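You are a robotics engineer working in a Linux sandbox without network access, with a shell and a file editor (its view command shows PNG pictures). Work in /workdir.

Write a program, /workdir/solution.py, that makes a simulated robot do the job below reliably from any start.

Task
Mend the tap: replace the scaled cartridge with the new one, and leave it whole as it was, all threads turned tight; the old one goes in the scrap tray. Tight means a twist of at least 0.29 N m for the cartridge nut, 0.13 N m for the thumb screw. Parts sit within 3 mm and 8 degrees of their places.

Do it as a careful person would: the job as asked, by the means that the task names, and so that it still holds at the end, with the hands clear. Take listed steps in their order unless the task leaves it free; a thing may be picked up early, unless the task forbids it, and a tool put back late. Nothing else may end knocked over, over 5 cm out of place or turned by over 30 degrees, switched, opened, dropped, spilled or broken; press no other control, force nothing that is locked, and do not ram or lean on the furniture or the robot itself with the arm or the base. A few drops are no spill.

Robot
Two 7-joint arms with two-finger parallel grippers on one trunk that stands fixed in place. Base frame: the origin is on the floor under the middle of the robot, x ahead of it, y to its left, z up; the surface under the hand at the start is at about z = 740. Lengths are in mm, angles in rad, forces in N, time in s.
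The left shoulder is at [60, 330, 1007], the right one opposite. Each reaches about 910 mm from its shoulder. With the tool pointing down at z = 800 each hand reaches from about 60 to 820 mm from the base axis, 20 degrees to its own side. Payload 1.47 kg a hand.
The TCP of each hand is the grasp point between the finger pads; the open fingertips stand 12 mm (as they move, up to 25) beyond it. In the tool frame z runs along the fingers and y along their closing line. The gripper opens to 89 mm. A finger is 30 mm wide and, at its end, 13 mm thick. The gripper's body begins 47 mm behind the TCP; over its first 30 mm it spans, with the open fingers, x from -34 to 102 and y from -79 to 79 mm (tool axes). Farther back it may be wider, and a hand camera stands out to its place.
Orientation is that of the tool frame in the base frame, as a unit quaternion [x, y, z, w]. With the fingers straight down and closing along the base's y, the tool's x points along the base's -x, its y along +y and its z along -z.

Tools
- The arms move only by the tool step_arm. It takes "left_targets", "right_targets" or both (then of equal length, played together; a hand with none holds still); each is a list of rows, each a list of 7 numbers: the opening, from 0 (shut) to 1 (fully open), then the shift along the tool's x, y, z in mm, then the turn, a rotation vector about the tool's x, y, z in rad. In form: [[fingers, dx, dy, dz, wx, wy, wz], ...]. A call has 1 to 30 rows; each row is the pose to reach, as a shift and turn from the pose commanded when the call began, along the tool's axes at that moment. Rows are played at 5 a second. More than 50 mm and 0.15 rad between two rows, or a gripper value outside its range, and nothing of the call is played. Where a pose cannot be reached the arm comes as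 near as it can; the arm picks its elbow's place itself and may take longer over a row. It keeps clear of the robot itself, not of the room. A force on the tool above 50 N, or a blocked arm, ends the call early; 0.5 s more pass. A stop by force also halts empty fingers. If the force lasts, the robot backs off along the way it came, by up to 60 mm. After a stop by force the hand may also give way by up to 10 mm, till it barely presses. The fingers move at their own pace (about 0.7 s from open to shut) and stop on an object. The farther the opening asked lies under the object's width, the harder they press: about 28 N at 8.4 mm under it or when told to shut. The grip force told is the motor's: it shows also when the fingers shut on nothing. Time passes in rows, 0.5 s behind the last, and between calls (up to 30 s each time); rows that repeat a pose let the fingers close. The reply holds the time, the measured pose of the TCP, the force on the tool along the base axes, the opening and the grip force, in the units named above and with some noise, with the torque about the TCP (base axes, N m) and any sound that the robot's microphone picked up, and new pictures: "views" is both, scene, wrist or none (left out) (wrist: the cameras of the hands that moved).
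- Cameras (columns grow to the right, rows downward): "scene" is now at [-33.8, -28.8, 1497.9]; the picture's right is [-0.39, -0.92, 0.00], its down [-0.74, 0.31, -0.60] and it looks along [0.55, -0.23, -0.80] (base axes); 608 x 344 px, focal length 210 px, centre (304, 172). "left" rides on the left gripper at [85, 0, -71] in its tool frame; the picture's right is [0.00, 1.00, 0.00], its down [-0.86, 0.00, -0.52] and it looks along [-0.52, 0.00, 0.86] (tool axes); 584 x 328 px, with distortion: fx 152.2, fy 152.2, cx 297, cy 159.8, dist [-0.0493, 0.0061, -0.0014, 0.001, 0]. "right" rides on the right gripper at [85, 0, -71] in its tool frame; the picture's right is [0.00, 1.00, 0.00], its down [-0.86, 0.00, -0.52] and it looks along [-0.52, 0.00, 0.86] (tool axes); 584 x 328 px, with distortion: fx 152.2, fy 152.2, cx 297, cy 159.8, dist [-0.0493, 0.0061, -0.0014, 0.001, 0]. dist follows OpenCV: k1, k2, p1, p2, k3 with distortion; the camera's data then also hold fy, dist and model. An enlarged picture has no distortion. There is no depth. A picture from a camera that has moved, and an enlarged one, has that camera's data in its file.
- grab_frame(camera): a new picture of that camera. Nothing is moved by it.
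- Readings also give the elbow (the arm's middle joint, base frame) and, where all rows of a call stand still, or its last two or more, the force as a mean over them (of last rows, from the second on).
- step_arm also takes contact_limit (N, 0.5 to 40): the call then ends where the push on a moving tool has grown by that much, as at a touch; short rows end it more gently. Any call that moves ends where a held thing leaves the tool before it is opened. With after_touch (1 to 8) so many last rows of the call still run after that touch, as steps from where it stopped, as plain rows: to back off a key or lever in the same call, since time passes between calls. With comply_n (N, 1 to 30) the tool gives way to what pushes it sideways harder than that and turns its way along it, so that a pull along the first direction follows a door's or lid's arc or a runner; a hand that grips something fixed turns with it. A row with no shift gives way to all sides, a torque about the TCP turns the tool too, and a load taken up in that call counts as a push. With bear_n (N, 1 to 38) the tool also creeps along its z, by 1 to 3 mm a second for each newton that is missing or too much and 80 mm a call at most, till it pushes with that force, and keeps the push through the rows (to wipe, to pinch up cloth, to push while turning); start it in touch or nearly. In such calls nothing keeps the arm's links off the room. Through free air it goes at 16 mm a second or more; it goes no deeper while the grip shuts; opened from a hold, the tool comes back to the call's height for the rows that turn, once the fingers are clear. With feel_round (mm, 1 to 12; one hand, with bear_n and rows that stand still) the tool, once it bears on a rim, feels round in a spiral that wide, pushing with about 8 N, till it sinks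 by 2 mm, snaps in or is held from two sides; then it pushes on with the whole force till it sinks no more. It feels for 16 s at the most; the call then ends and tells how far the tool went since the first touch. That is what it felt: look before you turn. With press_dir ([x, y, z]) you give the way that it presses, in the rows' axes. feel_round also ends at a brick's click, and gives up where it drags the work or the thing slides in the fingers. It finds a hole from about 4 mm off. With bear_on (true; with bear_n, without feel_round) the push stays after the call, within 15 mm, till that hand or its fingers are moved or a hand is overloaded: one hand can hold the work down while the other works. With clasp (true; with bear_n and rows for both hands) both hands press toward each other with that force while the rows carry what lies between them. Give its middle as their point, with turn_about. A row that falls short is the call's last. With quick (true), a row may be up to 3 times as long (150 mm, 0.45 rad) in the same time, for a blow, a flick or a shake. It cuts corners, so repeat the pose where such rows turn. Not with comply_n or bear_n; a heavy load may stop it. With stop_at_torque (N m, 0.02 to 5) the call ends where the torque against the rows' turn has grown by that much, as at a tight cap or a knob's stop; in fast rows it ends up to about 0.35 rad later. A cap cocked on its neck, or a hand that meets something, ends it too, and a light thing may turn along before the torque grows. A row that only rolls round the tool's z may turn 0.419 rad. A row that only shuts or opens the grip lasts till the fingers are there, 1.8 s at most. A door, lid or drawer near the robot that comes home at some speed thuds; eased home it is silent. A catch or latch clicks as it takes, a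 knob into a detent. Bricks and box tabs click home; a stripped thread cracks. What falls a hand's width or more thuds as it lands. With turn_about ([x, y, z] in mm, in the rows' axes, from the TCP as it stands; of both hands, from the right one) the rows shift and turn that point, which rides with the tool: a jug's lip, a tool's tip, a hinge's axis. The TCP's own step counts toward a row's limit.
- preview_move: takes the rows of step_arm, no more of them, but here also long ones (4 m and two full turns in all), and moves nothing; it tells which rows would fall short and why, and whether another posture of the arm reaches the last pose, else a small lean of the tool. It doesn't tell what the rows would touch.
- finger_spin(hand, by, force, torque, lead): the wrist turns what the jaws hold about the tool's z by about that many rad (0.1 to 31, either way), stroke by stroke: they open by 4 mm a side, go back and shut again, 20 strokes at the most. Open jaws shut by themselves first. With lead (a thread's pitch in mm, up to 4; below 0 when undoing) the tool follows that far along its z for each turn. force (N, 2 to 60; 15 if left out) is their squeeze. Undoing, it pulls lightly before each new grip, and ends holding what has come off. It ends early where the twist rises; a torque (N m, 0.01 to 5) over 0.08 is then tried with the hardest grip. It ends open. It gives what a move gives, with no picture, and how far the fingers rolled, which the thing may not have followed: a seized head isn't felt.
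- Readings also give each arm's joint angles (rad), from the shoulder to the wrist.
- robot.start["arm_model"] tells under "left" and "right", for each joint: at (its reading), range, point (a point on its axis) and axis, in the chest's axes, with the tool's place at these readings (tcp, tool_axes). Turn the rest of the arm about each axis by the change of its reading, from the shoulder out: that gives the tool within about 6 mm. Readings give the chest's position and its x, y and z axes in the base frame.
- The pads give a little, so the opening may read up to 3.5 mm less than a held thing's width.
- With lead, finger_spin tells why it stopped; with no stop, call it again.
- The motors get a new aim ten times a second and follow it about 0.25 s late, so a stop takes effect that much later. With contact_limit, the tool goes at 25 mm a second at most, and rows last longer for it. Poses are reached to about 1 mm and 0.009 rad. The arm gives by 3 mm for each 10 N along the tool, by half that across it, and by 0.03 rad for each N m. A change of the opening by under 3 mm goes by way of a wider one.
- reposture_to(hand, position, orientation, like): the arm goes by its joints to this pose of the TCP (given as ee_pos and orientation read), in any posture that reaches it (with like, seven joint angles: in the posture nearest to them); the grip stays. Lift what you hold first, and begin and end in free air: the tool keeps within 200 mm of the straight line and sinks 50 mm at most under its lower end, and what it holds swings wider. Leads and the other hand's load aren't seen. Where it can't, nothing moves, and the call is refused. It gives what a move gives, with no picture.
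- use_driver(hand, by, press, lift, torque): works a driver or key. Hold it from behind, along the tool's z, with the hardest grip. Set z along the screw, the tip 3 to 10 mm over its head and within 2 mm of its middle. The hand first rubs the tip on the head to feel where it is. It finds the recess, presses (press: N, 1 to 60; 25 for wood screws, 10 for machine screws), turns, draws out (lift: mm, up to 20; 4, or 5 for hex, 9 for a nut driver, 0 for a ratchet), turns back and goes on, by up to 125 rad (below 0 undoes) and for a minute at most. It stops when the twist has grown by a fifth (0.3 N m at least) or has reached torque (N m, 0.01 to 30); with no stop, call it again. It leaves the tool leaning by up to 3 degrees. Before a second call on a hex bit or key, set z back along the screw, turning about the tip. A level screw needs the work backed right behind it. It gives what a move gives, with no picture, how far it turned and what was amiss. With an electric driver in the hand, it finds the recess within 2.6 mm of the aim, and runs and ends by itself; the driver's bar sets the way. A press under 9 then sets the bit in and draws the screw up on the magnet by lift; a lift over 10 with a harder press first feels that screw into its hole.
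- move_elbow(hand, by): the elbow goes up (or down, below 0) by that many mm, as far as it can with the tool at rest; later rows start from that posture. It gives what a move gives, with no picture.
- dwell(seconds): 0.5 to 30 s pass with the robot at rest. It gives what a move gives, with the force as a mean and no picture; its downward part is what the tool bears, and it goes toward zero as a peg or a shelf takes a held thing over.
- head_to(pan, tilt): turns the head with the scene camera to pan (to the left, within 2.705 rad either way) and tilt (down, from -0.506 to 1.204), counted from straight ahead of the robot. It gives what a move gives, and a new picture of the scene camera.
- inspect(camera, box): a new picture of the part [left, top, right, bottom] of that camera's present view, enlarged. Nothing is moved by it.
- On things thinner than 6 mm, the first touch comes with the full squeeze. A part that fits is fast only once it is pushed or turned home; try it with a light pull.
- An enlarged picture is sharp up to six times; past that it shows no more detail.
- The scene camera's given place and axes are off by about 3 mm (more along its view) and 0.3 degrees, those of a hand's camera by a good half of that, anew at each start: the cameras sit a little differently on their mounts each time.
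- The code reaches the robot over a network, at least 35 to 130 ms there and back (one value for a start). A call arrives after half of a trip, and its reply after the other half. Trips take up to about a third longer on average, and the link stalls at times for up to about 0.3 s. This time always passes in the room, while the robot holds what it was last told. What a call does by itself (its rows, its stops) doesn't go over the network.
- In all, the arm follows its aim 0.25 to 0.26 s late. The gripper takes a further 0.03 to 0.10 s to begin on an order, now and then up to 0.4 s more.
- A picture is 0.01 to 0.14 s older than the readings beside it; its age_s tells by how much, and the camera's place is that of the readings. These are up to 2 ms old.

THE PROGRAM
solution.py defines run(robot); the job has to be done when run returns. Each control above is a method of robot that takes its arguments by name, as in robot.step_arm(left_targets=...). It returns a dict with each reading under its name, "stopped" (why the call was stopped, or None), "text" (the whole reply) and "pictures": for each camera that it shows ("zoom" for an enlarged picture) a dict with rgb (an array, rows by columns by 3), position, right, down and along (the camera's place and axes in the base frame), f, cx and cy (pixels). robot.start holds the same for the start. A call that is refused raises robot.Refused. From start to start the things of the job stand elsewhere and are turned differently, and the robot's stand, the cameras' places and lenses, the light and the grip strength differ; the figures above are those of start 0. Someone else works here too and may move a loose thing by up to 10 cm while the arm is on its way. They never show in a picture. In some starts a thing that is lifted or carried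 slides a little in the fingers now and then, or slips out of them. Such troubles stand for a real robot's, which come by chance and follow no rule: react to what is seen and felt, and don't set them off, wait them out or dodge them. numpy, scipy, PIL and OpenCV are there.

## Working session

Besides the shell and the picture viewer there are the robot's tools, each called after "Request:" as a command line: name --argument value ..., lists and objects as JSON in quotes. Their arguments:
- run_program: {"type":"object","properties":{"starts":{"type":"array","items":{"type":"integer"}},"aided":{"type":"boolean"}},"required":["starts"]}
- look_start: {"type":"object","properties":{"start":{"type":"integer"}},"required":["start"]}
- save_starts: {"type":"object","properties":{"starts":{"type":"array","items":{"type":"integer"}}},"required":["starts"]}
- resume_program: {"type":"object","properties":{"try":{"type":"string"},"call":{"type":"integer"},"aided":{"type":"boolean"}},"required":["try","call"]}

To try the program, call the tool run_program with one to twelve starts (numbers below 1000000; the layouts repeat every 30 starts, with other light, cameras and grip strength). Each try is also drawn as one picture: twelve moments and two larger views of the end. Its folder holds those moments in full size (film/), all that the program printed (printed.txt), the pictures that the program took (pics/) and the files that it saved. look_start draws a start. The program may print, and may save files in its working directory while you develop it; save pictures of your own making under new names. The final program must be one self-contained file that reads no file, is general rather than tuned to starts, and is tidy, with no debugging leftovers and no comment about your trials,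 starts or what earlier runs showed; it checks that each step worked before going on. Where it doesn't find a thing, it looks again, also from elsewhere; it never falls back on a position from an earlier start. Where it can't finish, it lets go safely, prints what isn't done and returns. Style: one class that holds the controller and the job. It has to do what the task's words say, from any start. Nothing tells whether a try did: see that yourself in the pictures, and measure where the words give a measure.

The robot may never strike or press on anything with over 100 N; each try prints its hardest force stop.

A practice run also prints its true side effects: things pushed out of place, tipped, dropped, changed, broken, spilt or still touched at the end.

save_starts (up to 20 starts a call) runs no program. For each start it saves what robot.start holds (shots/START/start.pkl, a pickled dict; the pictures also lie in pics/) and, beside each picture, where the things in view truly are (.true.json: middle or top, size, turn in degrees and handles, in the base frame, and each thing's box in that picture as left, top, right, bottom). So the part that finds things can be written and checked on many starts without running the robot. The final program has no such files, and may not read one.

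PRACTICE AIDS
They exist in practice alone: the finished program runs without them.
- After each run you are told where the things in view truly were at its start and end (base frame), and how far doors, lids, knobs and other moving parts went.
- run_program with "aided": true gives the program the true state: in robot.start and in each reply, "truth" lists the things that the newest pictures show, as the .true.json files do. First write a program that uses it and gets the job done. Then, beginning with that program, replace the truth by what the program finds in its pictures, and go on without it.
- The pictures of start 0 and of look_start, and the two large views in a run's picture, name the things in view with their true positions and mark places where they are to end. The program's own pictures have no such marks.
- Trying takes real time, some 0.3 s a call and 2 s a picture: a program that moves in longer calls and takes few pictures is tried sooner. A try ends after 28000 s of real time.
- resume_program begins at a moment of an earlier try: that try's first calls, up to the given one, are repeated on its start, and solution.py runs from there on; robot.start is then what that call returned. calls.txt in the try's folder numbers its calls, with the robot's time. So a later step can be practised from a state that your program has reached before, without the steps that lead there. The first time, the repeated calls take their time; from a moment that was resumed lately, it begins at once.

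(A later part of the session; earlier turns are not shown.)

```bash
cd /workdir; cat src/30_vision.py
```

```text
# ---------------------------------------------------------------- seeing

MAT_COLOUR = np.array([0.8, 1.0, 0.83])


def lens_of(picture):
    return SimpleNamespace(focal=float(picture["f"]), centre=np.array([picture["cx"], picture["cy"]], float),
                           dist=picture.get("dist"), size=np.array(picture["rgb"].shape[1::-1]))


def camera_axes(picture):
    return np.array([picture["right"], picture["down"], picture["along"]], float).T


def hsv_of(rgb):
    return cv2.split(cv2.cvtColor(cv2.GaussianBlur(rgb.astype(np.float32) / 255, (0, 0), 1.0), cv2.COLOR_RGB2HSV))


def balance_of(picture):
    """The gains of red, green and blue that take a camera's colour cast off the green mat."""
    hue, saturation, value = hsv_of(picture["rgb"])
    mat = picture["rgb"][(hue > 75) & (hue < 195) & (saturation > 0.12) & (saturation < 0.65) & (value > 0.15)]
    return MAT_COLOUR / np.median(mat / mat[:, 1:2], axis=0) if len(mat) > 3000 else np.ones(3)


def make_view(picture, tool, opening, mount, balance):
    view = lens_of(picture)
    view.picture, view.tool, view.opening, view.balance, view.maps = picture, tool, opening, balance, {}
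    view.tone = cv2.GaussianBlur(np.sqrt(picture["rgb"].astype(np.float32) / 255 + 0.01), (0, 0), 0.8)
    remount(view, mount)
    return view


def remount(view, mount):
    """Set the view's camera by its mount: its place on the tool, and the turn by which its given axes are off."""
    view.camera = place(view.tool, mount[:3]), turn(view.tool[1] @ mount[3:]) @ camera_axes(view.picture)


def project(view, points):
    inner = local(view.camera, points)
    flat = inner[..., :2] / np.maximum(inner[..., 2:], 1.0)
    if view.dist is not None:
        k1, k2, p1, p2 = view.dist[:4]
        x, y = np.clip(flat[..., 0], -3, 3), np.clip(flat[..., 1], -3, 3)
        square = x * x + y * y
        radial = 1 + k1 * square + k2 * square ** 2
        flat = np.stack([x * radial + 2 * p1 * x * y + p2 * (square + 2 * x * x),
                         y * radial + 2 * p2 * x * y + p1 * (square + 2 * y * y)], -1)
    return flat * view.focal + view.centre


def pixel_size(view, point):
    return float(max(local(view.camera, point)[2], 20.0) / view.focal)


def inside(view, pixels, margin=2):
    return np.all((pixels >= margin) & (pixels < view.size - 1 - margin), axis=-1)


def lookup(image, pixels):
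    grid = pixels.reshape(len(pixels), -1, 2).astype(np.float32)
    found = cv2.remap(image, grid, None, cv2.INTER_LINEAR, borderMode=cv2.BORDER_REPLICATE)
    return found.reshape(pixels.shape[:-1] + image.shape[2:])


def hidden(points, eye, drums, blocks, shrink=0.35):
    """Which points a solid hides from the eye."""
    result, points = np.zeros(len(points), bool), np.ascontiguousarray(points.T)
    rays = eye[:, None] - points
    rays[np.abs(rays) < 1e-9] = 1e-9
    a, b, c = ((one[:2] * other[:2]).sum(0) for one, other in ((rays, rays), (rays, points), (points, points)))
    for radius, low, high in drums:
        root = b * b - a * (c - (radius - shrink) ** 2)
        span = np.sqrt(np.maximum(root, 0))
        one, other = (low + shrink - points[2]) / rays[2], (high - shrink - points[2]) / rays[2]
        first = np.maximum((-b - span) / a, np.minimum(one, other))
        last = np.minimum((-b + span) / a, np.maximum(one, other))
        result |= (root > 0) & (np.maximum(first, 0) < np.minimum(last, 1))
    if len(blocks):
        low, high = np.transpose(blocks, (1, 2, 0))[..., None]
        one, other = (low + shrink - points[:, None]) / rays[:, None], (high - shrink - points[:, None]) / rays[:, None]
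        first, last = np.minimum(one, other).max(0), np.maximum(one, other).min(0)
        result |= np.any(np.maximum(first, 0) < np.minimum(last, 1), axis=0)
    return result


def unhidden(points, eye, things):
    """Which points none of the things, (shape, pose) pairs, hides from the eye."""
    seen, rays = np.ones(len(points), bool), points - eye
    for solid, pose in things:
        toward = place(pose, solid.middle) - eye
        shares = np.clip(rays @ toward / np.sum(rays * rays, axis=1), 0, 1)
        near = seen & (np.linalg.norm(rays * shares[:, None] - toward, axis=1) < solid.size)
        if near.any():
            seen[near] = ~hidden(local(pose, points[near]), local(pose, eye), solid.drums, solid.blocks)
    return seen


def in_sight(view, points, things=()):
    """Which points are in the picture and behind neither the gripper nor any of the things."""
    eye, gripper = view.camera[0], finger_blocks(view.opening) + [((-34, -45, -200), (45, 45, -47))]
    return (inside(view, project(view, points)) & (local(view.camera, points)[:, 2] > 10) & unhidden(points, eye, things)
            & ~hidden(local(view.tool, points), local(view.tool, eye), (), gripper, -0.8))


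def contour(view, solid, pose, others=()):
    """The edge points of a thing that the view shows, in the thing's axes, with their normals in the picture."""
    points, tangents = [solid.points], [solid.tangents]
    eye = local(pose, view.camera[0])
    for radius, low, high in solid.drums:
        if high - low >= 5 and np.hypot(*eye[:2]) > radius:
            heights = np.arange(low + solid.spacing / 2, high, solid.spacing)
            for side in (-1, 1):
                foot = level(bearing(eye) + side * np.arccos(radius / np.hypot(*eye[:2]))) * radius
                points.append(foot + heights[:, None] * UP)
                tangents.append(np.tile(UP, (len(heights), 1)))
    points, tangents = np.concatenate(points), np.concatenate(tangents)
    along = project(view, place(pose, points + tangents * 0.5)) - project(view, place(pose, points))
    length = np.linalg.norm(along, axis=1)
    seen = in_sight(view, place(pose, points), [(solid, pose), *others])
    seen &= length > 0.12 / pixel_size(view, pose[0])
    return points[seen], along[seen][:, ::-1] * [-1, 1] / length[seen, None]


def nearest_edges(view, pixels, normals, reach):
    """Search along each normal; gives the offset of the likeliest edge in pixels and its strength (0 to 1)."""
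    steps = np.arange(-np.ceil(reach) - 1.5, np.ceil(reach) + 1.6, 0.5)
    line = pixels[:, None] + normals[:, None] * steps[:, None]
    aside = normals[:, None, ::-1] * [1.2, -1.2]
    profile = (lookup(view.tone, line) + lookup(view.tone, line + aside) + lookup(view.tone, line - aside)) / 3
    slope = np.linalg.norm(profile[:, 2:] - profile[:, :-2], axis=2)
    before, middle, after, steps = slope[:, :-2], slope[:, 1:-1], slope[:, 2:], steps[2:-2]
    strength = np.where((middle >= before) & (middle > after), middle ** 2 / (middle ** 2 + 0.025 ** 2), 0)
    best = np.argmax(strength * np.exp(-0.5 * (steps / (0.6 * reach)) ** 2), axis=1)
    chosen = np.arange(len(best)), best
    curve = np.minimum(before[chosen] - 2 * middle[chosen] + after[chosen], -1e-6)
    return steps[best] + np.clip(0.25 * (before[chosen] - after[chosen]) / curve, -0.25, 0.25), strength[chosen]


def colour_map(view, colour):
    """How well each pixel fits a colour, from 0 to 1."""
    if colour not in view.maps:
        hue, saturation, value = hsv_of(np.minimum(view.picture["rgb"] * view.balance, 255 * view.balance.min()))

        def band(x, *corners):
            return np.interp(x, corners, [0, 1, 1, 0]).astype(np.float32)

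        green = band(hue, 70, 90, 170, 185) * band(saturation, 0.07, 0.12, 0.38, 0.48) * band(value, 0.06, 0.12, 2, 3)
        pale = band(saturation, -1, 0, 0.25, 0.4) * (1 - green)
        glare = band(view.picture["rgb"][..., 1], 240, 252, 256, 257)
        wood = band(hue, 15, 25, 70, 85) * band(saturation, 0.03, 0.1, 0.6, 0.7) * band(value, 0.35, 0.5, 2, 3)
        view.maps.update(
            green=green, metal=pale, pale=pale * band(value, 0.12, 0.25, 2, 3),
            blue=band(hue, 200, 212, 240, 255) * band(saturation, 0.32, 0.52, 2, 3),
            brass=band(hue, 12, 24, 65, 85) * band(saturation, 0.15, 0.27, 2, 3),
            wood=np.maximum(wood, glare * pale),
            red=band((hue + 180) % 360, 160, 170, 190, 198) * band(saturation, 0.45, 0.6, 2, 3),
            dark=band(value, -1, 0, 0.2, 0.34) * (1 - 0.7 * green))
    return view.maps[colour]


def edge_maps(view, spread):
    """For eight directions of the normal: how clear an edge lies within spread pixels."""
    if spread not in view.maps:
        tone = cv2.GaussianBlur(view.tone, (0, 0), 0.3 + 0.25 * spread)
        dx, dy = cv2.Sobel(tone, -1, 1, 0, scale=0.125), cv2.Sobel(tone, -1, 0, 1, scale=0.125)
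        xx, xy, yy = (dx * dx).sum(2), (dx * dy).sum(2), (dy * dy).sum(2)
        clear = (xx + yy) / (xx + yy + (0.022 / (1 + 0.15 * spread)) ** 2)
        disc = cv2.getStructuringElement(cv2.MORPH_ELLIPSE, (spread // 2 * 2 + 1,) * 2)
        maps = []
        for a in np.arange(8) * PI / 8:
            share = (xx * np.cos(a) ** 2 + xy * np.sin(2 * a) + yy * np.sin(a) ** 2) / (xx + yy + 1e-9)
            maps.append(cv2.dilate((clear * share ** 4).astype(np.float32), disc))
        view.maps[spread] = np.array(maps) - 0.5 * np.mean(maps, 0)
    return view.maps[spread]


def likeness(view, solid, pose, shifts, spread, others=(), most=160):
    """How well the picture shows the thing at each shift of the pose: (by its edges, by its colours)."""
    def sum_at(images, layers, points):
        inner = local(view.camera, points).T.astype(np.float32)[:, None] + inner_shifts[:, :, None]
        scale = np.float32(view.focal) / np.maximum(inner[2], 1)
        x, y = (np.floor(inner[i] * scale + np.float32(view.centre[i] + 0.5)).astype(np.int32) for i in (0, 1))
        width, height = view.size
        seen = (x > 1) & (x < width - 2) & (y > 1) & (y < height - 2)
        return (images.take(((layers * height + y) * width + x) * seen) * seen).sum(1)

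    inner_shifts = (shifts @ view.camera[1]).T.astype(np.float32)
    points, normals = contour(view, solid, pose, others)
    some = slice(None, None, len(points) // most + 1)
    directions = np.rint(np.arctan2(normals[some, 1], normals[some, 0]) / (PI / 8)).astype(int) % 8
    by_edges = sum_at(edge_maps(view, spread), directions, place(pose, points[some])) / max(len(directions), 12)
    seen = np.flatnonzero(in_sight(view, place(pose, solid.skin), [(solid, pose), *others]))
    seen = seen[::len(seen) // (most // 2) + 1]
    if len(seen) < 4:
        return by_edges, np.full(len(shifts), 0.5)
    by_colours = sum(sum_at(colour_map(view, colour), 0, place(pose, solid.skin[seen[solid.colours[seen] == colour]]))
                     for colour in set(solid.colours[seen])) / max(len(seen), 12)
    if len(solid.surround):
        around = place(pose, solid.surround)
        around = around[unhidden(around, view.camera[0], [(solid, pose), *others])]
        by_colours *= np.minimum(1.3 * sum_at(colour_map(view, "green"), 0, around) / max(len(around), 12), 1) ** 2
    return by_edges, by_colours


def colour_share(view, solid, pose, others):
    """How much of a thing shows in its colours."""
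    return likeness(view, solid, pose, np.zeros((1, 3)), 1, others)[1][0]


def sweep(views, solid, poses, shifts, others=(), count=3):
    """The likeliest few of the poses, each tried at all shifts."""
    step = np.sort(np.linalg.norm(shifts - shifts[0], axis=1))[1] if len(shifts) > 1 else 1.0
    spreads = [int(np.clip(step / pixel_size(view, poses[0][0]), 1, 9)) for view in views]
    ranked = []
    for pose in poses:
        by_edges, by_colours = np.sum([likeness(view, solid, pose, shifts, spread, others)
                                       for view, spread in zip(views, spreads)], axis=0)
        score = by_edges + 0.35 * by_colours
        for _ in range(count):
            best = np.argmax(score)
            ranked.append((score[best], (pose[0] + shifts[best], pose[1])))
            score[np.linalg.norm(shifts - shifts[best], axis=1) < 3.1 * step] = -1
    return [pose for _, pose in sorted(ranked, key=lambda entry: -entry[0])[:count]]


def level_grid(xs, ys, z=0.0):
    return np.stack(np.meshgrid(xs, ys, [z]), -1)[:, :, 0].astype(float)


def level_shifts(reach, step):
    line = np.arange(-(reach // step), reach // step + 1) * step
    shifts = level_grid(line, line).reshape(-1, 3)
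    return shifts[np.linalg.norm(shifts, axis=1) <= reach + 1e-6]


def space_shifts(reach, step):
    shifts = (np.arange(-reach, reach + 1, step)[:, None, None] * UP + level_shifts(reach, step)).reshape(-1, 3)
    return shifts[np.linalg.norm(shifts, axis=1) <= reach + step / 2]


def edge_equations(view, solid, pose, reach, others=()):
    """For each edge point: where it is, how its pixel follows a shift of it, how far off it is, and its weight."""
    points, normals = contour(view, solid, pose, others)
    if not len(points):
        return np.zeros((0, 3)), np.zeros((0, 3)), np.zeros(0), np.zeros(0)
    points = place(pose, points)
    pixels = project(view, points)
    reach = max(reach / pixel_size(view, pose[0]), 1.5)
    offsets, strength = nearest_edges(view, pixels, normals, reach)
    slopes = np.stack([np.sum((project(view, points + 0.1 * axis) - pixels) * normals, 1) * 10 for axis in np.eye(3)], 1)
    return points, slopes, offsets, strength / (1 + (offsets / (0.35 * reach)) ** 2) ** 2


def refine(views, solid, pose, freedom, others=(), axes=np.eye(3), reaches=(3, 2, 2, 1.2, 1.2, 0.8, 0.8)):
    """Draw a pose onto the edges. freedom: how far it may well shift along, and turn about, each of the axes.

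    Gives the pose and a score from 0 to 1: the share of its edges that is there, less what its colours lack.
    """
    pivot, gone = solid.points.mean(0), np.zeros(6)
    stiffness = np.diag(1 / np.maximum(np.array(freedom, float), 1e-4) ** 2)
    for reach in reaches:
        centre = place(pose, pivot)
        normal, pull = stiffness.copy(), -stiffness @ gone
        for view in views:
            points, slopes, offsets, weights = edge_equations(view, solid, pose, reach, others)
            rows = np.hstack([slopes @ axes, np.cross(points - centre, slopes) @ axes])
            normal += 0.25 * (rows.T * weights) @ rows
            pull += 0.25 * (rows.T * weights) @ offsets
        step = np.linalg.solve(normal, pull)
        gone += step
        turned = turn(axes @ step[3:]) @ pose[1]
        pose = centre + axes @ step[:3] - turned @ pivot, turned
    scores = []
    for view in views:
        weights = edge_equations(view, solid, pose, max(1.6, 3 * pixel_size(view, pose[0])), others)[3]
        by_colours = colour_share(view, solid, pose, others)
        expected = max(len(weights), 0.6 * len(contour(view, solid, pose)[0]), 40)
        scores.append(solid.dullness * weights.sum() / expected * min(1.0, 0.4 + 0.8 * by_colours))
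    return pose, float(np.mean(scores))


def spot(views, solid, poses, shifts, freedom, others=(), axes=np.eye(3), count=3):
    """The best fit, with its score, among the poses and their shifts."""
    reach = max(3.0, 3 * pixel_size(views[0], poses[0][0]))
    reaches = reach * np.array([1, 0.7, 0.7, 0.4, 0.4, 0.27, 0.27])
    return max((refine(views, solid, pose, freedom, others, axes, reaches)
                for pose in sweep(views, solid, poses, shifts, others, count)), key=lambda fit: fit[1])


def spot_standing(view, solid, poses, shifts, others=(), count=3):
    """The best fit of a large thing on the table: a coarse sweep, then a fine one about each of its likeliest poses."""
    return max((spot([view], solid, [(origin, turn_z(angle) @ axes) for angle in np.arange(-2, 3) * 0.04],
                     level_shifts(12, 2), (10, 10, 0, 0, 0, 0.2), others, count=2)
                for origin, axes in sweep([view], solid, poses, shifts, others, count)), key=lambda fit: fit[1])


def spot_any_way(views, name, centre, others):
    """The best fit of a part that has its middle near a point, however it is turned; this takes two views."""
    def about(centre, turns):
        return [(centre - axes @ solid.middle, axes) for axes in turns]

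    def polish(pose, first_turn=np.eye(3)):
        turns = [pose[1] @ first_turn @ turn(nudge) for nudge in space_shifts(1, 1) * 5 / solid.size]
        pose = spot(views, solid, about(place(pose, solid.middle), turns), space_shifts(4.5, 1.5),
                    (5, 5, 5, 0.3, 0.3, 0.3), others, count=2)[0]
        return refine(views, solid, pose, (3, 3, 3, 0.2, 0.2, 0.2), others)

    def merit(fit):
        """The score, with a bonus where the marks on the part's top show as they should and a loss where not."""
        weights = np.concatenate([edge_equations(view, TOP_MARKS[name], fit[0], 1.6, [(solid, fit[0]), *others])[3]
                                  for view in views])
        return fit[1] + 0.5 * np.sum(weights - 0.33) / max(len(weights), 20)

    solid = SHAPES[name]
    poses = about(centre, [axes for _, axes in ways_to_rest(name, centre)])
    best = max(map(polish, sweep(views, solid, poses, space_shifts(15, 3), others, count=6)), key=lambda fit: fit[1])
    return max(best, polish(best[0], FACING), key=merit) if name in TOP_MARKS else best


def turn_to_key(views, pose, others):
    """Spin a cartridge's pose to its square stem and then to its key; the score tells how clear the key is."""
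    others = [(SHAPES["new"], spun(pose, PI + bearing(local(pose, views[-1].camera[0])))), *others]
    poses = [spun(pose, angle) for angle in np.arange(0, PI / 2, 0.08)]
    stem = spot(views[::-1], STEM_SHAPE, poses, np.zeros((1, 3)), (0.4, 0.4, 0.2, 0, 0, 0.1), others, count=4)[0]
    fits = []
    for quarter in range(4):
        turned = spun((pose[0], stem[1]), quarter * PI / 2)
        score = max(refine([view], KEY_SHAPE, turned, (0.5, 0.5, 0.5, 0, 0, 0), others, reaches=(1.5, 1))[1]
                    for view in views)
        fits.append((turned, score))
    return max(fits, key=lambda fit: fit[1])


def seen_from_above(view, image, grid):
    """An image of the view laid onto a level grid of points; zero where the view doesn't show them."""
    seen = in_sight(view, grid.reshape(-1, 3)).reshape(grid.shape[:2] + (1,) * (image.ndim - 2))
    return lookup(image, project(view, grid)) * seen


def changes(view, earlier, grid):
    """How much a view differs from an earlier one from the same place, from 0 to 1, on a level grid."""
    now, then = (seen_from_above(each, each.tone, grid) for each in (view, earlier))
    both = (now[..., 0] > 0) & (then[..., 0] > 0)
    gain = np.median(then[both] / now[both], axis=0)
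    return np.clip(np.linalg.norm(now * gain - then, axis=2) * both / 0.15 - 0.35, 0, 1).astype(np.float32)


def peaks(weights, grid, size, count):
    """The points of the grid about which the weights gather in patches of about that radius."""
    cells = size / apart(grid[0, 0], grid[0, 1])
    heap = cv2.GaussianBlur(weights, (0, 0), 0.5 * cells) - 0.8 * cv2.GaussianBlur(weights, (0, 0), 1.5 * cells)
    found = []
    while len(found) < count and heap.max() > 0.06:
        row, column = np.unravel_index(np.argmax(heap), heap.shape)
        found.append(grid[row, column])
        cv2.circle(heap, (int(column), int(row)), int(1.2 * cells) + 4, 0, -1)
    return found
```

```bash
cd /workdir; sed -n 1,520p src/40_job.py
```

```text
# ---------------------------------------------------------------- the job

def part(label, seat, width, tips, waist, entry, loose=0.0, pitch=0.0, tight=0.0, angles=None):
    """What the hands need to know of a part.

    seat: its height over the table when home; tips, waist: how far over its underside the fingertips
    end when it stands, and where they take it when it lies; entry, loose: how far over its seat it
    meets a narrow fit, and is let go; angles: where the camera may be, counted from its key or arm.
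    """
    return SimpleNamespace(label=label, seat=seat, width=width, tips=tips, waist=waist, entry=entry,
                           loose=loose, pitch=pitch, tight=tight, angles=angles)


KEYED = (0, 0.3, -0.25, 0.6, PI, PI + 0.35, PI - 0.35, PI + 0.7, PI - 0.7)
ALL_ROUND = tuple(sorted(np.arange(-11, 13) * PI / 12, key=abs))
PARTS = {
    "screw": part("thumb screw", 129.0, 22.0, 15.0, 18.5, 13.0, loose=3.2, pitch=0.8, tight=0.13),
    "lever": part("lever", 125.0, 39.0, 2.5, 8.5, 16.0, angles=(0, 0.3, -0.25, PI, PI + 0.3, PI - 0.3)),
    "dome": part("cover dome", 88.0, 50.0, 8.0, 21.0, 26.0, loose=10.0, angles=ALL_ROUND),
    "nut": part("cartridge nut", 92.0, 45.0, 3.5, 14.0, 16.0, loose=4.6, pitch=1.5, tight=0.29),
    "old": part("old cartridge", 75.0, 34.0, 28.0, 26.0, 26.0),
    "new": part("new cartridge", 75.0, 34.0, 23.0, 26.0, 26.0, loose=3.0, angles=KEYED),
}
COLOURS = {"new": "blue", "tray": "red", "board": "wood"}
SIDES = {"left": 1, "right": -1}
ROLL_LIMIT = 2.8
LONGEST_STRETCH = 647.0
CONVINCING, SURE = 0.33, 0.39
STEEPEST = 1.12
PAD_POINTS = [(x, depth) for x in (0, 3, -3, 5.5, -5.5, 8, 11) for depth in (13, 10, 7, 5, 3.5)]


def angle_in(grasp):
    """The angle between a held part's axis and the back of the hand."""
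    return lean((grasp[0], -grasp[1]))


def tool_at_rest(name, grasp, point, yaw, slant):
    """The pose of the tool that rests a part on a point, with its axis leaning by slant."""
    axes = turn_z(yaw) @ FINGERS_DOWN
    tilt = tilt_to(axes @ grasp[1][:, 2])
    axes = turn(-tilt * (1 - slant / max(np.linalg.norm(tilt), 1e-9))) @ axes
    return chain(resting(name, point, axes @ grasp[1]), inverse(grasp))


def overhang(name, grasp, slant):
    """How far over a surface a part has to be let go for the hand to stay clear of that surface."""
    tool = tool_at_rest(name, grasp, np.zeros(3), 0.0, slant)
    return max(0.0, 1.5 - place(tool, hand_points(round(PARTS[name].width)))[:, 2].min())


class TapMender:
    def __init__(self, robot):
        self.robot, self.state = robot, dict(robot.start)
        self.aims, self.openings, self.lenses, self.mounts, self.shoulders = {}, {}, {}, {}, {}
        for self.hand in SIDES:
            picture, tool = robot.start["pictures"][self.hand], self.tool()
            self.aims[self.hand], self.openings[self.hand] = self.stance(), FULL_OPENING
            lens = self.lenses[self.hand] = lens_of(picture)
            lens.camera = chain(inverse(tool), (picture["position"], camera_axes(picture)))
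            lens.balance = balance_of(picture)
            self.mounts[self.hand] = np.r_[lens.camera[0], 0, 0, 0]
            self.shoulders[self.hand] = np.add(self.state["chest position"], np.dot(
                robot.start["arm_model"][self.hand]["point"][0], self.state["chest axes"]))
        self.trust = dict.fromkeys(SIDES, 1)
        self.table = 740.0
        self.poses, self.last_seen, self.fallen = {}, {}, set()
        self.stations, self.references = [], []
        self.grid = self.mat = self.on_table = None
        self.held = self.grasp = None
        self.misses, self.dice = 0, np.random.default_rng(0)

    # ------------------------------------------------------------ the arms

    def call(self, control, **arguments):
        reply = getattr(self.robot, control)(**arguments)
        self.state.update(reply)
        return reply

    def reading(self, name):
        return self.state[f"{self.hand}_{name}"]

    def tool(self):
        return np.array(self.reading("ee_pos"), float), Rotation.from_quat(self.reading("orientation")).as_matrix()

    def stance(self):
        """The measured stance; the last joint tells in which turn its yaw lies."""
        tool = self.tool()
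        roll = SIDES[self.hand] * (PI + self.reading("joint angles")[6])
        return stance_of(tool, bearing(tool[0] - self.reading("elbow")) + roll)

    def middle_yaw(self, point):
        return bearing(point - self.shoulders[self.hand]) + SIDES[self.hand] * PI

    def stance_for(self, pose):
        return stance_of(pose, self.middle_yaw(pose[0]))

    def stretch(self, pose):
        """How far the wrist is from the shoulder."""
        wrist = local(pose, self.shoulders[self.hand]) + [0, 0, 247]
        return float(np.hypot(np.hypot(*wrist[:2]) - 76, wrist[2]))

    def reaches(self, pose):
        roll = self.stance_for(pose)[5] - self.middle_yaw(pose[0])
        return 130 < self.stretch(pose) < LONGEST_STRETCH and abs(roll) < ROLL_LIMIT - 0.04

    def within_reach(self, pose, lowest):
        while self.stretch(pose) > LONGEST_STRETCH and pose[0][2] > lowest + 2:
            pose = raised(pose, -2)
        return pose

    def rows(self, stances):
        start = pose_of(self.aims[self.hand])
        return [[float(value) for value in (min(self.openings[self.hand] / FULL_OPENING, 1), *local(start, stance[:3]),
                                            *turn_of(start[1].T @ pose_of(stance)[1]))] for stance in stances]

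    def follow(self, wanted, broke_off):
        """Keep track of the commanded stance, from which all rows count. The readings scatter about it."""
        aim, actual = wanted.copy(), self.stance()
        moved = np.linalg.norm(wanted[:3] - self.aims[self.hand][:3]) > 3
        actual[:3] -= np.multiply(self.reading("ft_force"), [0.15, 0.15, 0.3])
        if broke_off or np.linalg.norm(actual[:3] - aim[:3]) > 4:
            along = slice(0, 3) if apart(actual, aim) > 1.8 else slice(2, 3)
            aim[along], self.trust[self.hand] = actual[along], 1
        elif moved and np.linalg.norm(self.reading("ft_force")) < 2.5:
            self.trust[self.hand] = min(self.trust[self.hand] + 1, 4)
            aim += (self.stance() - aim) / self.trust[self.hand]
        if np.abs(actual[3:] - aim[3:]).max() > 0.03:
            aim[3:] = actual[3:]
        self.aims[self.hand] = aim

    def play(self, stances, **guards):
        """Go through the stances. Tells whether a guard ended the move; any other stop is a failure."""
        for first in range(0, len(stances), 30):
            batch = stances[first:first + 30]
            stopped = self.call("step_arm", **{f"{self.hand}_targets": self.rows(batch)}, views="none", **guards)["stopped"]
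            self.follow(batch[-1], stopped or "bear_n" in guards)
            if self.held and (self.reading("width") < 3 or "left the tool" in (stopped or "")):
                self.lose_part()
            if stopped and not guards:
                raise RuntimeError(f"the {self.hand} arm was stopped: {stopped}")
            if stopped:
                return True
            if (self.held or "contact_limit" in guards) and np.linalg.norm(self.tool()[0] - batch[-1][:3]) > 14:
                raise RuntimeError(f"the {self.hand} arm does not reach")
        return False

    def lose_part(self):
        name, self.held = self.held, None
        self.last_seen[name] = place(self.tool(), self.grasp[0])
        self.fallen.add(name)
        raise RuntimeError(f"the {PARTS[name].label} slipped out of the fingers")

    def move(self, pose, stride=40, hold=0, **guards):
        stances = between(self.aims[self.hand], stance_of(pose, self.aims[self.hand][5]), stride)
        return self.play(stances + stances[-1:] * hold, **guards)

    def shift(self, up=0.0, roll=0.0, stride=40, hold=0, **guards):
        stances = between(self.aims[self.hand], self.aims[self.hand] + [0, 0, up, 0, 0, roll], stride)
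        return self.play(stances + stances[-1:] * hold, **guards)

    def grip(self, opening):
        self.openings[self.hand] = min(opening, FULL_OPENING)
        self.shift()

    def gap(self, points, ignore=()):
        """How far points are from the known things. A part that is missing may stand high on the tap."""
        least = 60.0
        for solid, pose in self.things(*ignore) + [(SHAPES[name], raised(self.seat(name), 22)) for name in self.missing()]:
            near = points[np.linalg.norm(points - place(pose, solid.middle), axis=1) < solid.size + least]
            least = distance_to(solid, local(pose, near)).min(initial=least)
        return least

    def missing(self):
        return [name for name in PARTS if name in self.last_seen and name not in self.poses and name != self.held]

    def clearance(self, tool, opening=None, ignore=(), empty=False):
        """How far the hand, and what it holds, is from the things and the table, where a missing part may stand."""
        points = hand_points(round(self.reading("width") if opening is None else opening))
        if self.held and not empty:
            points = np.concatenate([points, place(self.grasp, SHAPES[self.held].points[::2])])
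        points = place(tool, points)
        return min(self.gap(points, ignore), points[:, 2].min() - self.table - 75 * bool(self.missing()))

    def way_to(self, pose):
        """Stances that lead up, across and down to a pose, clear of what is in the way. A held part stays low."""
        def over(stance, height):
            return np.r_[self.within_reach((at(stance, height), pose_of(stance)[1]), stance[2])[0], stance[3:]]

        def clear_height(one, other, least, margins):
            return next((height for margin in margins for height in np.arange(least, least + 200, 7)
                         if all(self.clearance(pose_of(stance), width) > margin
                                for stance in between(over(one, height), over(other, height), 15))), least + 200)

        width = self.reading("width") if self.held else self.openings[self.hand]
        start, goal = self.aims[self.hand].copy(), self.stance_for(pose)
        low, high = sorted((start, goal), key=lambda stance: stance[2])
        spare, rolled = 0.14 * apart(low, high) / 40 + 0.3, low.copy()
        rolled[5] = np.clip(np.clip(low[5], high[5] - spare, high[5] + spare),
                            *(self.middle_yaw(low[:3]) + np.array([-ROLL_LIMIT, ROLL_LIMIT])))
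        hang = max(25.0, place(self.grasp, SHAPES[self.held].points)[:, 2].max()) + 55 if self.held else 115
        far = apart(low, high) > 50
        least = max(high[2], self.table + hang * far)
        rolling = clear_height(low, rolled, low[2] if self.held else least, [7])
        crossing = clear_height(rolled, high, max(rolling, least), [20, 7] if self.held and far else [7])
        corners = [low, over(low, rolling), over(rolled, rolling), over(rolled, crossing), over(high, crossing), high]
        corners = corners if low is start else corners[::-1]
        return [stance for one, other in zip(corners, corners[1:]) if np.abs(one - other).max() > 0.01
                for stance in between(one, other, 30 if self.held else 45)] + [goal]

    def travel(self, pose, opening=None):
        if opening is not None:
            self.openings[self.hand] = min(opening, FULL_OPENING)
        twist = abs(self.reading("joint angles")[2])
        if twist > 2.4 and apart(self.tool()[0], pose[0]) > 50 if self.held else twist > 1.0:
            self.unwind()
        self.play(self.way_to(pose))

    def unwind(self):
        """Bring the arm back to its middle posture, high over the table, where the upper arm stands upright."""
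        shoulder = self.shoulders[self.hand]
        direction = bearing(self.aims[self.hand][:3] - shoulder)
        point = at(shoulder + level(direction) * 430, self.table + 310)
        self.play(self.way_to((point, turn_z(self.middle_yaw(point)) @ FINGERS_DOWN)))
        self.call("move_elbow", hand=self.hand, by=300)
        with suppress(self.robot.Refused):
            self.call("reposture_to", hand=self.hand, position=self.reading("ee_pos"),
                      orientation=self.reading("orientation"), like=[-SIDES[self.hand] * direction, 0, 0, 1.85, 0, 1.3, 0])
        self.follow(self.stance(), True)

    def use(self, hand):
        """Work with this hand from now on; the other one draws back to its own side."""
        if hand != self.hand:
            self.stand_by()
            self.hand = hand

    def stand_by(self):
        side = SIDES[self.hand]
        self.travel((at(self.shoulders[self.hand] + [270, side * 110, 0], self.table + 360),
                     turn_z(side * 0.95) @ FINGERS_DOWN), FULL_OPENING)

    # ------------------------------------------------------------ looking

    def things(self, *but):
        return [(SHAPES[name], pose) for name, pose in self.poses.items() if name not in but]

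    def held_thing(self):
        return [(SHAPES[self.held], chain(self.tool(), self.grasp))] if self.held else []

    def picture(self, centre, half):
        """An enlarged view about a pixel of the hand's camera, half as many pixels to each side."""
        lens = self.lenses[self.hand]
        half = np.minimum(half * lens.size / lens.size[1], lens.size / 2)
        centre = np.clip(centre, half, lens.size - half)
        reply = self.robot.inspect(camera=self.hand, box=[int(x) for x in (*(centre - half), *(centre + half))])
        return make_view(reply["pictures"]["zoom"], self.tool(), self.reading("width"), self.mounts[self.hand],
                         lens.balance)

    def look(self, point, radius):
        lens, point = self.lenses[self.hand], local(self.tool(), point)
        return self.picture(project(lens, point), max(radius / pixel_size(lens, point), 24))

    def overview(self, station):
        hand, position, yaw = station
        self.use(hand)
        self.travel(self.within_reach((position, turn_z(yaw) @ FINGERS_DOWN), self.table + 200),
                    None if self.held else FULL_OPENING)
        lens = self.lenses[hand]
        return self.picture(lens.centre - [0, 0.17 * lens.focal], 0.55 * lens.focal)

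    def find_tap(self):
        """Find the tap roughly, by its plate, from above the table. A weak fit needs a second view that agrees."""
        fits = []
        for y in (60, -50, 240, 150):
            station = ("left", np.array([360.0, y, self.table + 410]), 0.0 if y < 200 else 0.4)
            view = self.overview(station)
            poses = [(np.array([520.0, y - 60, self.table]), turn_z(PI + angle)) for angle in np.arange(-3, 4) * 0.15]
            shifts = level_grid(np.arange(-230, 231, 7), np.arange(-330, 331, 7)).reshape(-1, 3)
            pose, score = spot_standing(view, SHAPES["body"], poses, shifts, count=8)
            if score > 0.5 or any(apart(pose[0], other[0]) < 12 and min(score, its) > CONVINCING for other, its in fits):
                self.poses["body"] = pose
                self.poses.update({name: self.seat(name) for name in PARTS if name != "new"})
                self.stations, self.references = [station], [view]
                return
            fits.append((pose, score))
        raise RuntimeError("the tap was not found")

    def put_tap(self, pose):
        """Give the tap a new pose; the parts on it go along."""
        change = chain(pose, inverse(self.poses["body"]))
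        self.poses.update({name: chain(change, its) for name, its in self.poses.items() if self.on_tap(its[0])})
        self.poses["body"], self.table = pose, pose[0][2]

    def watch_tap(self):
        """Look whether the tap still stands where it was measured, and measure it anew if it doesn't."""
        tap = self.poses["body"]
        view = self.overview((self.hand, tap[0] + UP * 270, self.middle_yaw(tap[0])))
        pose, score = spot_standing(view, SHAPES["body"], [spun(tap, angle) for angle in np.arange(-3, 4) * 0.15],
                                    level_shifts(126, 6), count=4)
        if score > CONVINCING and np.abs(place(pose, BOLTS) - place(tap, BOLTS)).max() > 3:
            self.put_tap(pose)
            self.calibrate(self.hand, [(-2.0, 0), (0, 0), (2.0, 0)], (3, 3, 0.01, 0.03), 0.01)

    def seat(self, name):
        return raised(self.poses["body"], PARTS[name].seat)

    def calibrate(self, hand, looks, tap_doubt, mount_doubt):
        """Look at the tap from several sides and solve for its pose and for the camera's mount together.

        looks: (yaw from the wrist's middle, tilt toward the shoulder); tap_doubt: how far off the tap's
        x, y, z and yaw may be; mount_doubt: how far off the camera's place may be.
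        """
        self.use(hand)
        tap, given, views = self.poses["body"], self.mounts[hand], []
        top = place(self.seat("screw"), UP * 25)
        for roll, tilt in looks:
            up = np.cos(tilt) * UP + np.sin(tilt) * level(bearing(self.shoulders[hand] - top))
            axes = turn(tilt_to(up)) @ turn_z(self.middle_yaw(top) + roll) @ FINGERS_DOWN
            self.travel((top + 42 * up, axes), FULL_OPENING)
            views.append(self.look(top - UP * 60, 105))

        def unpack(x):
            for view in views:
                remount(view, given + x[:6])
            return tap[0] + x[6:9], turn_z(x[9]) @ tap[1]

        def misfit(x):
            pose = unpack(x)
            return np.concatenate([(project(view, place(pose, points)) - pixels).ravel() * weight
                                   for view, points, pixels, weight in marks] + [x / spread])

        spread, x = np.r_[np.repeat([mount_doubt, mount_doubt / 500], 3), tap_doubt], np.zeros(10)
        features = [("body", BOLTS, 1.0)]
        if "screw" in self.poses and self.on_tap(self.poses["screw"][0]):
            features.append(("screw", UP[None] * 24, 2.5))
        for reach in (18, 3, 1):
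            self.put_tap(unpack(x))
            marks = []
            for view in views:
                for name, points, weight in features:
                    pose, score = spot([view], SHAPES[name], [self.poses[name]], level_shifts(reach, 1),
                                       (3, 3, 0, 0, 0, 0.03 * (name == "body")), self.things(name, "old"))
                    points = points[in_sight(view, place(pose, points), self.things(name))]
                    if score > CONVINCING and len(points):
                        marks.append((view, local(self.poses["body"], place(self.poses[name], points)),
                                      project(view, place(pose, points)), weight))
            if len(marks) <= len(views) * len(features) / 2:
                raise RuntimeError("the tap could not be measured")
            x = least_squares(misfit, x, x_scale=spread, loss="soft_l1").x
        self.put_tap(unpack(x))
        self.mounts[hand] = given + x[:6]
        for station, view in zip(self.stations, self.references):
            if station[0] == hand:
                remount(view, self.mounts[hand])

    def note_station(self, hand, ahead, aside, height, yaw):
        self.stations.append((hand, self.poses["body"][0] + [ahead, aside, height], yaw))
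        self.references.append(self.overview(self.stations[-1]))

    def survey(self):
        """Find the tap and what stands about it, and keep pictures of the table to compare with later."""
        self.poses.clear()
        for hand in ("left", "right"):
            self.hand = hand
            self.stand_by()
            self.call("move_elbow", hand=hand, by=300)
        self.hand = "left"
        self.find_tap()
        self.find_leaflet()
        self.calibrate("left", [(-2.4, 0), (-1.3, 0.35), (0, 0), (1.3, 0.35), (2.0, 0)], (10, 10, 10, 0.1), 2)
        self.note_station("left", -20, 20, 300, PI)
        self.note_station("left", -130, 300, 380, 0.75)
        self.calibrate("right", [(2.2, 0), (0.6, 0), (-1.0, 0)], (0.1, 0.1, 0.1, 0.001), 2)
        self.note_station("right", -130, -230, 380, -0.6)
        tap = self.poses["body"][0]
        self.grid = level_grid(tap[0] + np.arange(-330, 261, 3), tap[1] + np.arange(-540, 721, 3), self.table)
        self.mat = np.max([seen_from_above(view, colour_map(view, "green"), self.grid) for view in self.references], 0) > 0.5
        corners = cv2.findNonZero(cv2.erode(self.mat.astype(np.uint8), np.ones((7, 7))))
        self.on_table = cv2.fillConvexPoly(np.zeros(self.mat.shape, np.float32), cv2.convexHull(corners), 1.0)
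        for name in ("tray", "board"):
            guesses = [fit for view in self.references for fit in self.candidates(name, view)]
            if guesses:
                self.poses[name] = max(guesses, key=lambda fit: fit[1])[0]

    def find_leaflet(self):
        poses = [chain(self.poses["body"], (np.array([-140.0, -30, 0]), turn_z(angle) @ turn_y(-LEAFLET_LEAN)))
                 for angle in np.arange(-4, 5) * 0.05]
        shifts = level_grid(np.arange(-80, 81, 6), np.arange(-170, 171, 6)).reshape(-1, 3)
        pose, score = spot_standing(self.references[0], SHAPES["leaflet"], poses, shifts, self.things())
        if score > CONVINCING:
            self.poses["leaflet"] = pose

    def floors_near(self, name, point):
        """The heights at which a thing may rest near a point."""
        if name not in PARTS:
            return {self.table}
        if self.on_tap(point):
            return {self.seat(name)[0][2] + height for height in (PARTS[name].loose / 2, PARTS[name].entry)}
        floors = np.full(6, self.table)
        for other, (low, high), top in (("board", BOARD, 14.0), ("body", PLATE, PLATE[1][2]), ("tray", TRAY, 4.0)):
            if other in self.poses:
                around = local(self.poses[other], [point + level(angle) * 20 for angle in range(6)])[:, :2]
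                floors[np.all((around > low[:2]) & (around < high[:2]), axis=1)] += top
        return set(floors)

    def rests_near(self, name, view, point, reach):
        """The best fit of a thing that rests, any way up, near where the view shows a point."""
        solid, eye, poses = SHAPES[name], view.camera[0], []
        for floor in self.floors_near(name, point):
            for pose in ways_to_rest(name, at(point, floor)):
                centre = place(pose, solid.middle)
                seen_at = eye + (point - eye) * (centre[2] - eye[2]) / (point[2] - eye[2])
                poses.append((pose[0] + seen_at - centre, pose[1]))
        step, tilt, count = (2.5, 0.1, 6) if name in PARTS else (reach / 8, 0, 3)
        return spot([view], solid, poses, level_shifts(reach, step), (10, 10, 0.3, tilt, tilt, 0.2),
                    self.things(name), count=count)

    def candidates(self, name, view, earlier=None):
        """Fits of a thing, the best first, at the places where its colour shows or the table has changed."""
        solid, grid = SHAPES[name], self.grid + UP * 18
        size = 0.8 * (min(solid.size, 30) if name in PARTS else solid.size)
        if name in COLOURS:
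            points = peaks(seen_from_above(view, colour_map(view, COLOURS[name]), grid) * self.on_table, grid, size, 3)
        else:
            known = [place(pose, SHAPES[other].points) for other in PARTS
                     for pose in (self.seat(other), self.poses.get(other)) if pose]
            known = project(view, np.concatenate(known))
            points = [point for point in peaks(changes(view, earlier, grid) * self.on_table, grid, size, 12)
                      if np.linalg.norm(known - project(view, point), axis=1).min() * pixel_size(view, point) > 8][:5]
        fits = [self.rests_near(name, self.look(point, solid.size + 45) if name in PARTS else view, point,
                                max(0.5 * solid.size, 18)) for point in points]
        return sorted((fit for fit in fits if fit[1] > 0.8 * CONVINCING), key=lambda fit: -fit[1])

    def search(self, name):
        """Yield places where a thing may be, from one station after the other."""
        order = list(zip(self.stations, self.references))
        if name in self.last_seen:
            order.sort(key=lambda entry: apart(entry[0][1] + level(entry[0][2]) * 100, self.last_seen[name]))
        for station, earlier in order:
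            if not self.held or station[0] == self.hand:
                for pose, _ in self.candidates(name, self.overview(station), earlier)[:2]:
                    yield pose

    def hand_for(self, name, point):
        """The left hand, or for the old cartridge the right, unless only the other one reaches."""
        first, second = ("right", "left") if name == "old" else ("left", "right")
        return first if apart(point, self.shoulders[first]) < max(705, apart(point, self.shoulders[second])) else second

    def look_at(self, name, pose, yaw=None, shun=()):
        """Hold the camera over a thing, on a side from which it shows well, and take a picture."""
        solid, others = SHAPES[name], self.things(name)
        points, choices = place(pose, solid.points), []
        above = at(middle_of(name, pose), points[:, 2].max() + 42)
        wish = self.aims[self.hand][5] if yaw is None else self.middle_yaw(above) + wrap(yaw - self.middle_yaw(above))
        for angle in [wish, *(self.middle_yaw(above) + np.linspace(-2.6, 2.6, 9))]:
            tool = (above, turn_z(angle) @ FINGERS_DOWN)
            while self.clearance(tool, FULL_OPENING) < 12 and tool[0][2] < above[2] + 200:
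                tool = raised(tool, 10)
            cost = (10 * (1 - unhidden(points, place(tool, self.mounts[self.hand][:3]), others).mean())
                    + 0.5 * abs(angle - wish) + 0.02 * (tool[0][2] - above[2]) + 100 * (not self.reaches(tool))
                    + sum(6 * max(0, 1.5 - abs(wrap(angle - stance_of(view.tool, 0)[5]))) for view in shun))
            choices.append((cost, tool))
        self.travel(min(choices, key=lambda choice: choice[0])[1], FULL_OPENING)
        return self.look(place(pose, solid.middle), solid.size + 25)

    def examine(self, name, guess):
        """Measure a part near a guess; gives its pose and a score. One view will do for a part that stands
        where it was left. Any other counts as missing, and is looked at from two sides."""
        solid, others = SHAPES[name], self.things(name)
        self.use(self.hand_for(name, guess[0]))
        keyed = PARTS[name].angles is not None and lean(guess) < 0.45
        views = [self.look_at(name, guess, bearing(-guess[1][:, 0]) if keyed else None)]
        tilt = 0.04 if name == "lever" else 0.01
        poses = [spun(guess, angle) for angle in ((0, 0.1, -0.1) if name == "lever" else (0,))]
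        pose, score = spot(views, solid, poses, level_shifts(14, 1), (3, 3, 0.3, tilt, tilt, 0.1), others)
        if not (name in self.poses and lean(guess) < 0.2 and score > SURE and apart(pose[0], guess[0]) < 4):
            self.poses.pop(name, None)
            anew = self.rests_near(name, views[0], place(guess, solid.middle), max(0.8 * solid.size, 20))
            pose, score = max((pose, score), anew, key=lambda fit: fit[1])
            if score < 0.7 * CONVINCING:
                return pose, score
            views.insert(0, self.look_at(name, pose, shun=views))
            pose, score = spot_any_way(views, name, place(pose, solid.middle), others)
            if lean(pose) < 0.07 and name != "lever":
                pose = refine(views, solid, righted(pose), (3, 3, 3, 0, 0, 0.1), others)[0]
            score *= place(pose, solid.points)[:, 2].min() > min(self.floors_near(name, pose[0])) - 7
        while name == "new" and lean(pose) < 0.45 and score > CONVINCING:
            pose, clear = turn_to_key(views[::-1], pose, others)
            if clear > CONVINCING or len(views) > 3:
                break
            views.insert(0, self.look_at(name, pose, shun=views))
        return pose, score

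    def on_tap(self, point):
        return apart(point, self.poses["body"][0]) < 40 and point[2] > self.table + 60

    def guesses(self, name):
        """Yield where to look for a part: where it was left, then on the tap, then all over the table."""
        if name in self.poses:
            self.last_seen[name] = self.poses[name][0]
            yield self.poses[name]
        if name in self.last_seen:
            self.watch_tap()
            yield raised(self.seat(name), PARTS[name].loose / 2)
        yield from self.search(name)

    def locate(self, name):
        best, best_score = None, CONVINCING
        for guess in self.guesses(name):
            pose, score = self.examine(name, guess)
            if score > best_score:
                best, best_score = pose, score
            if score > SURE:
                break
        if best is None:
            raise RuntimeError(f"the {PARTS[name].label} was not found")
        self.poses[name] = best
        return best

    def in_hand(self):
```

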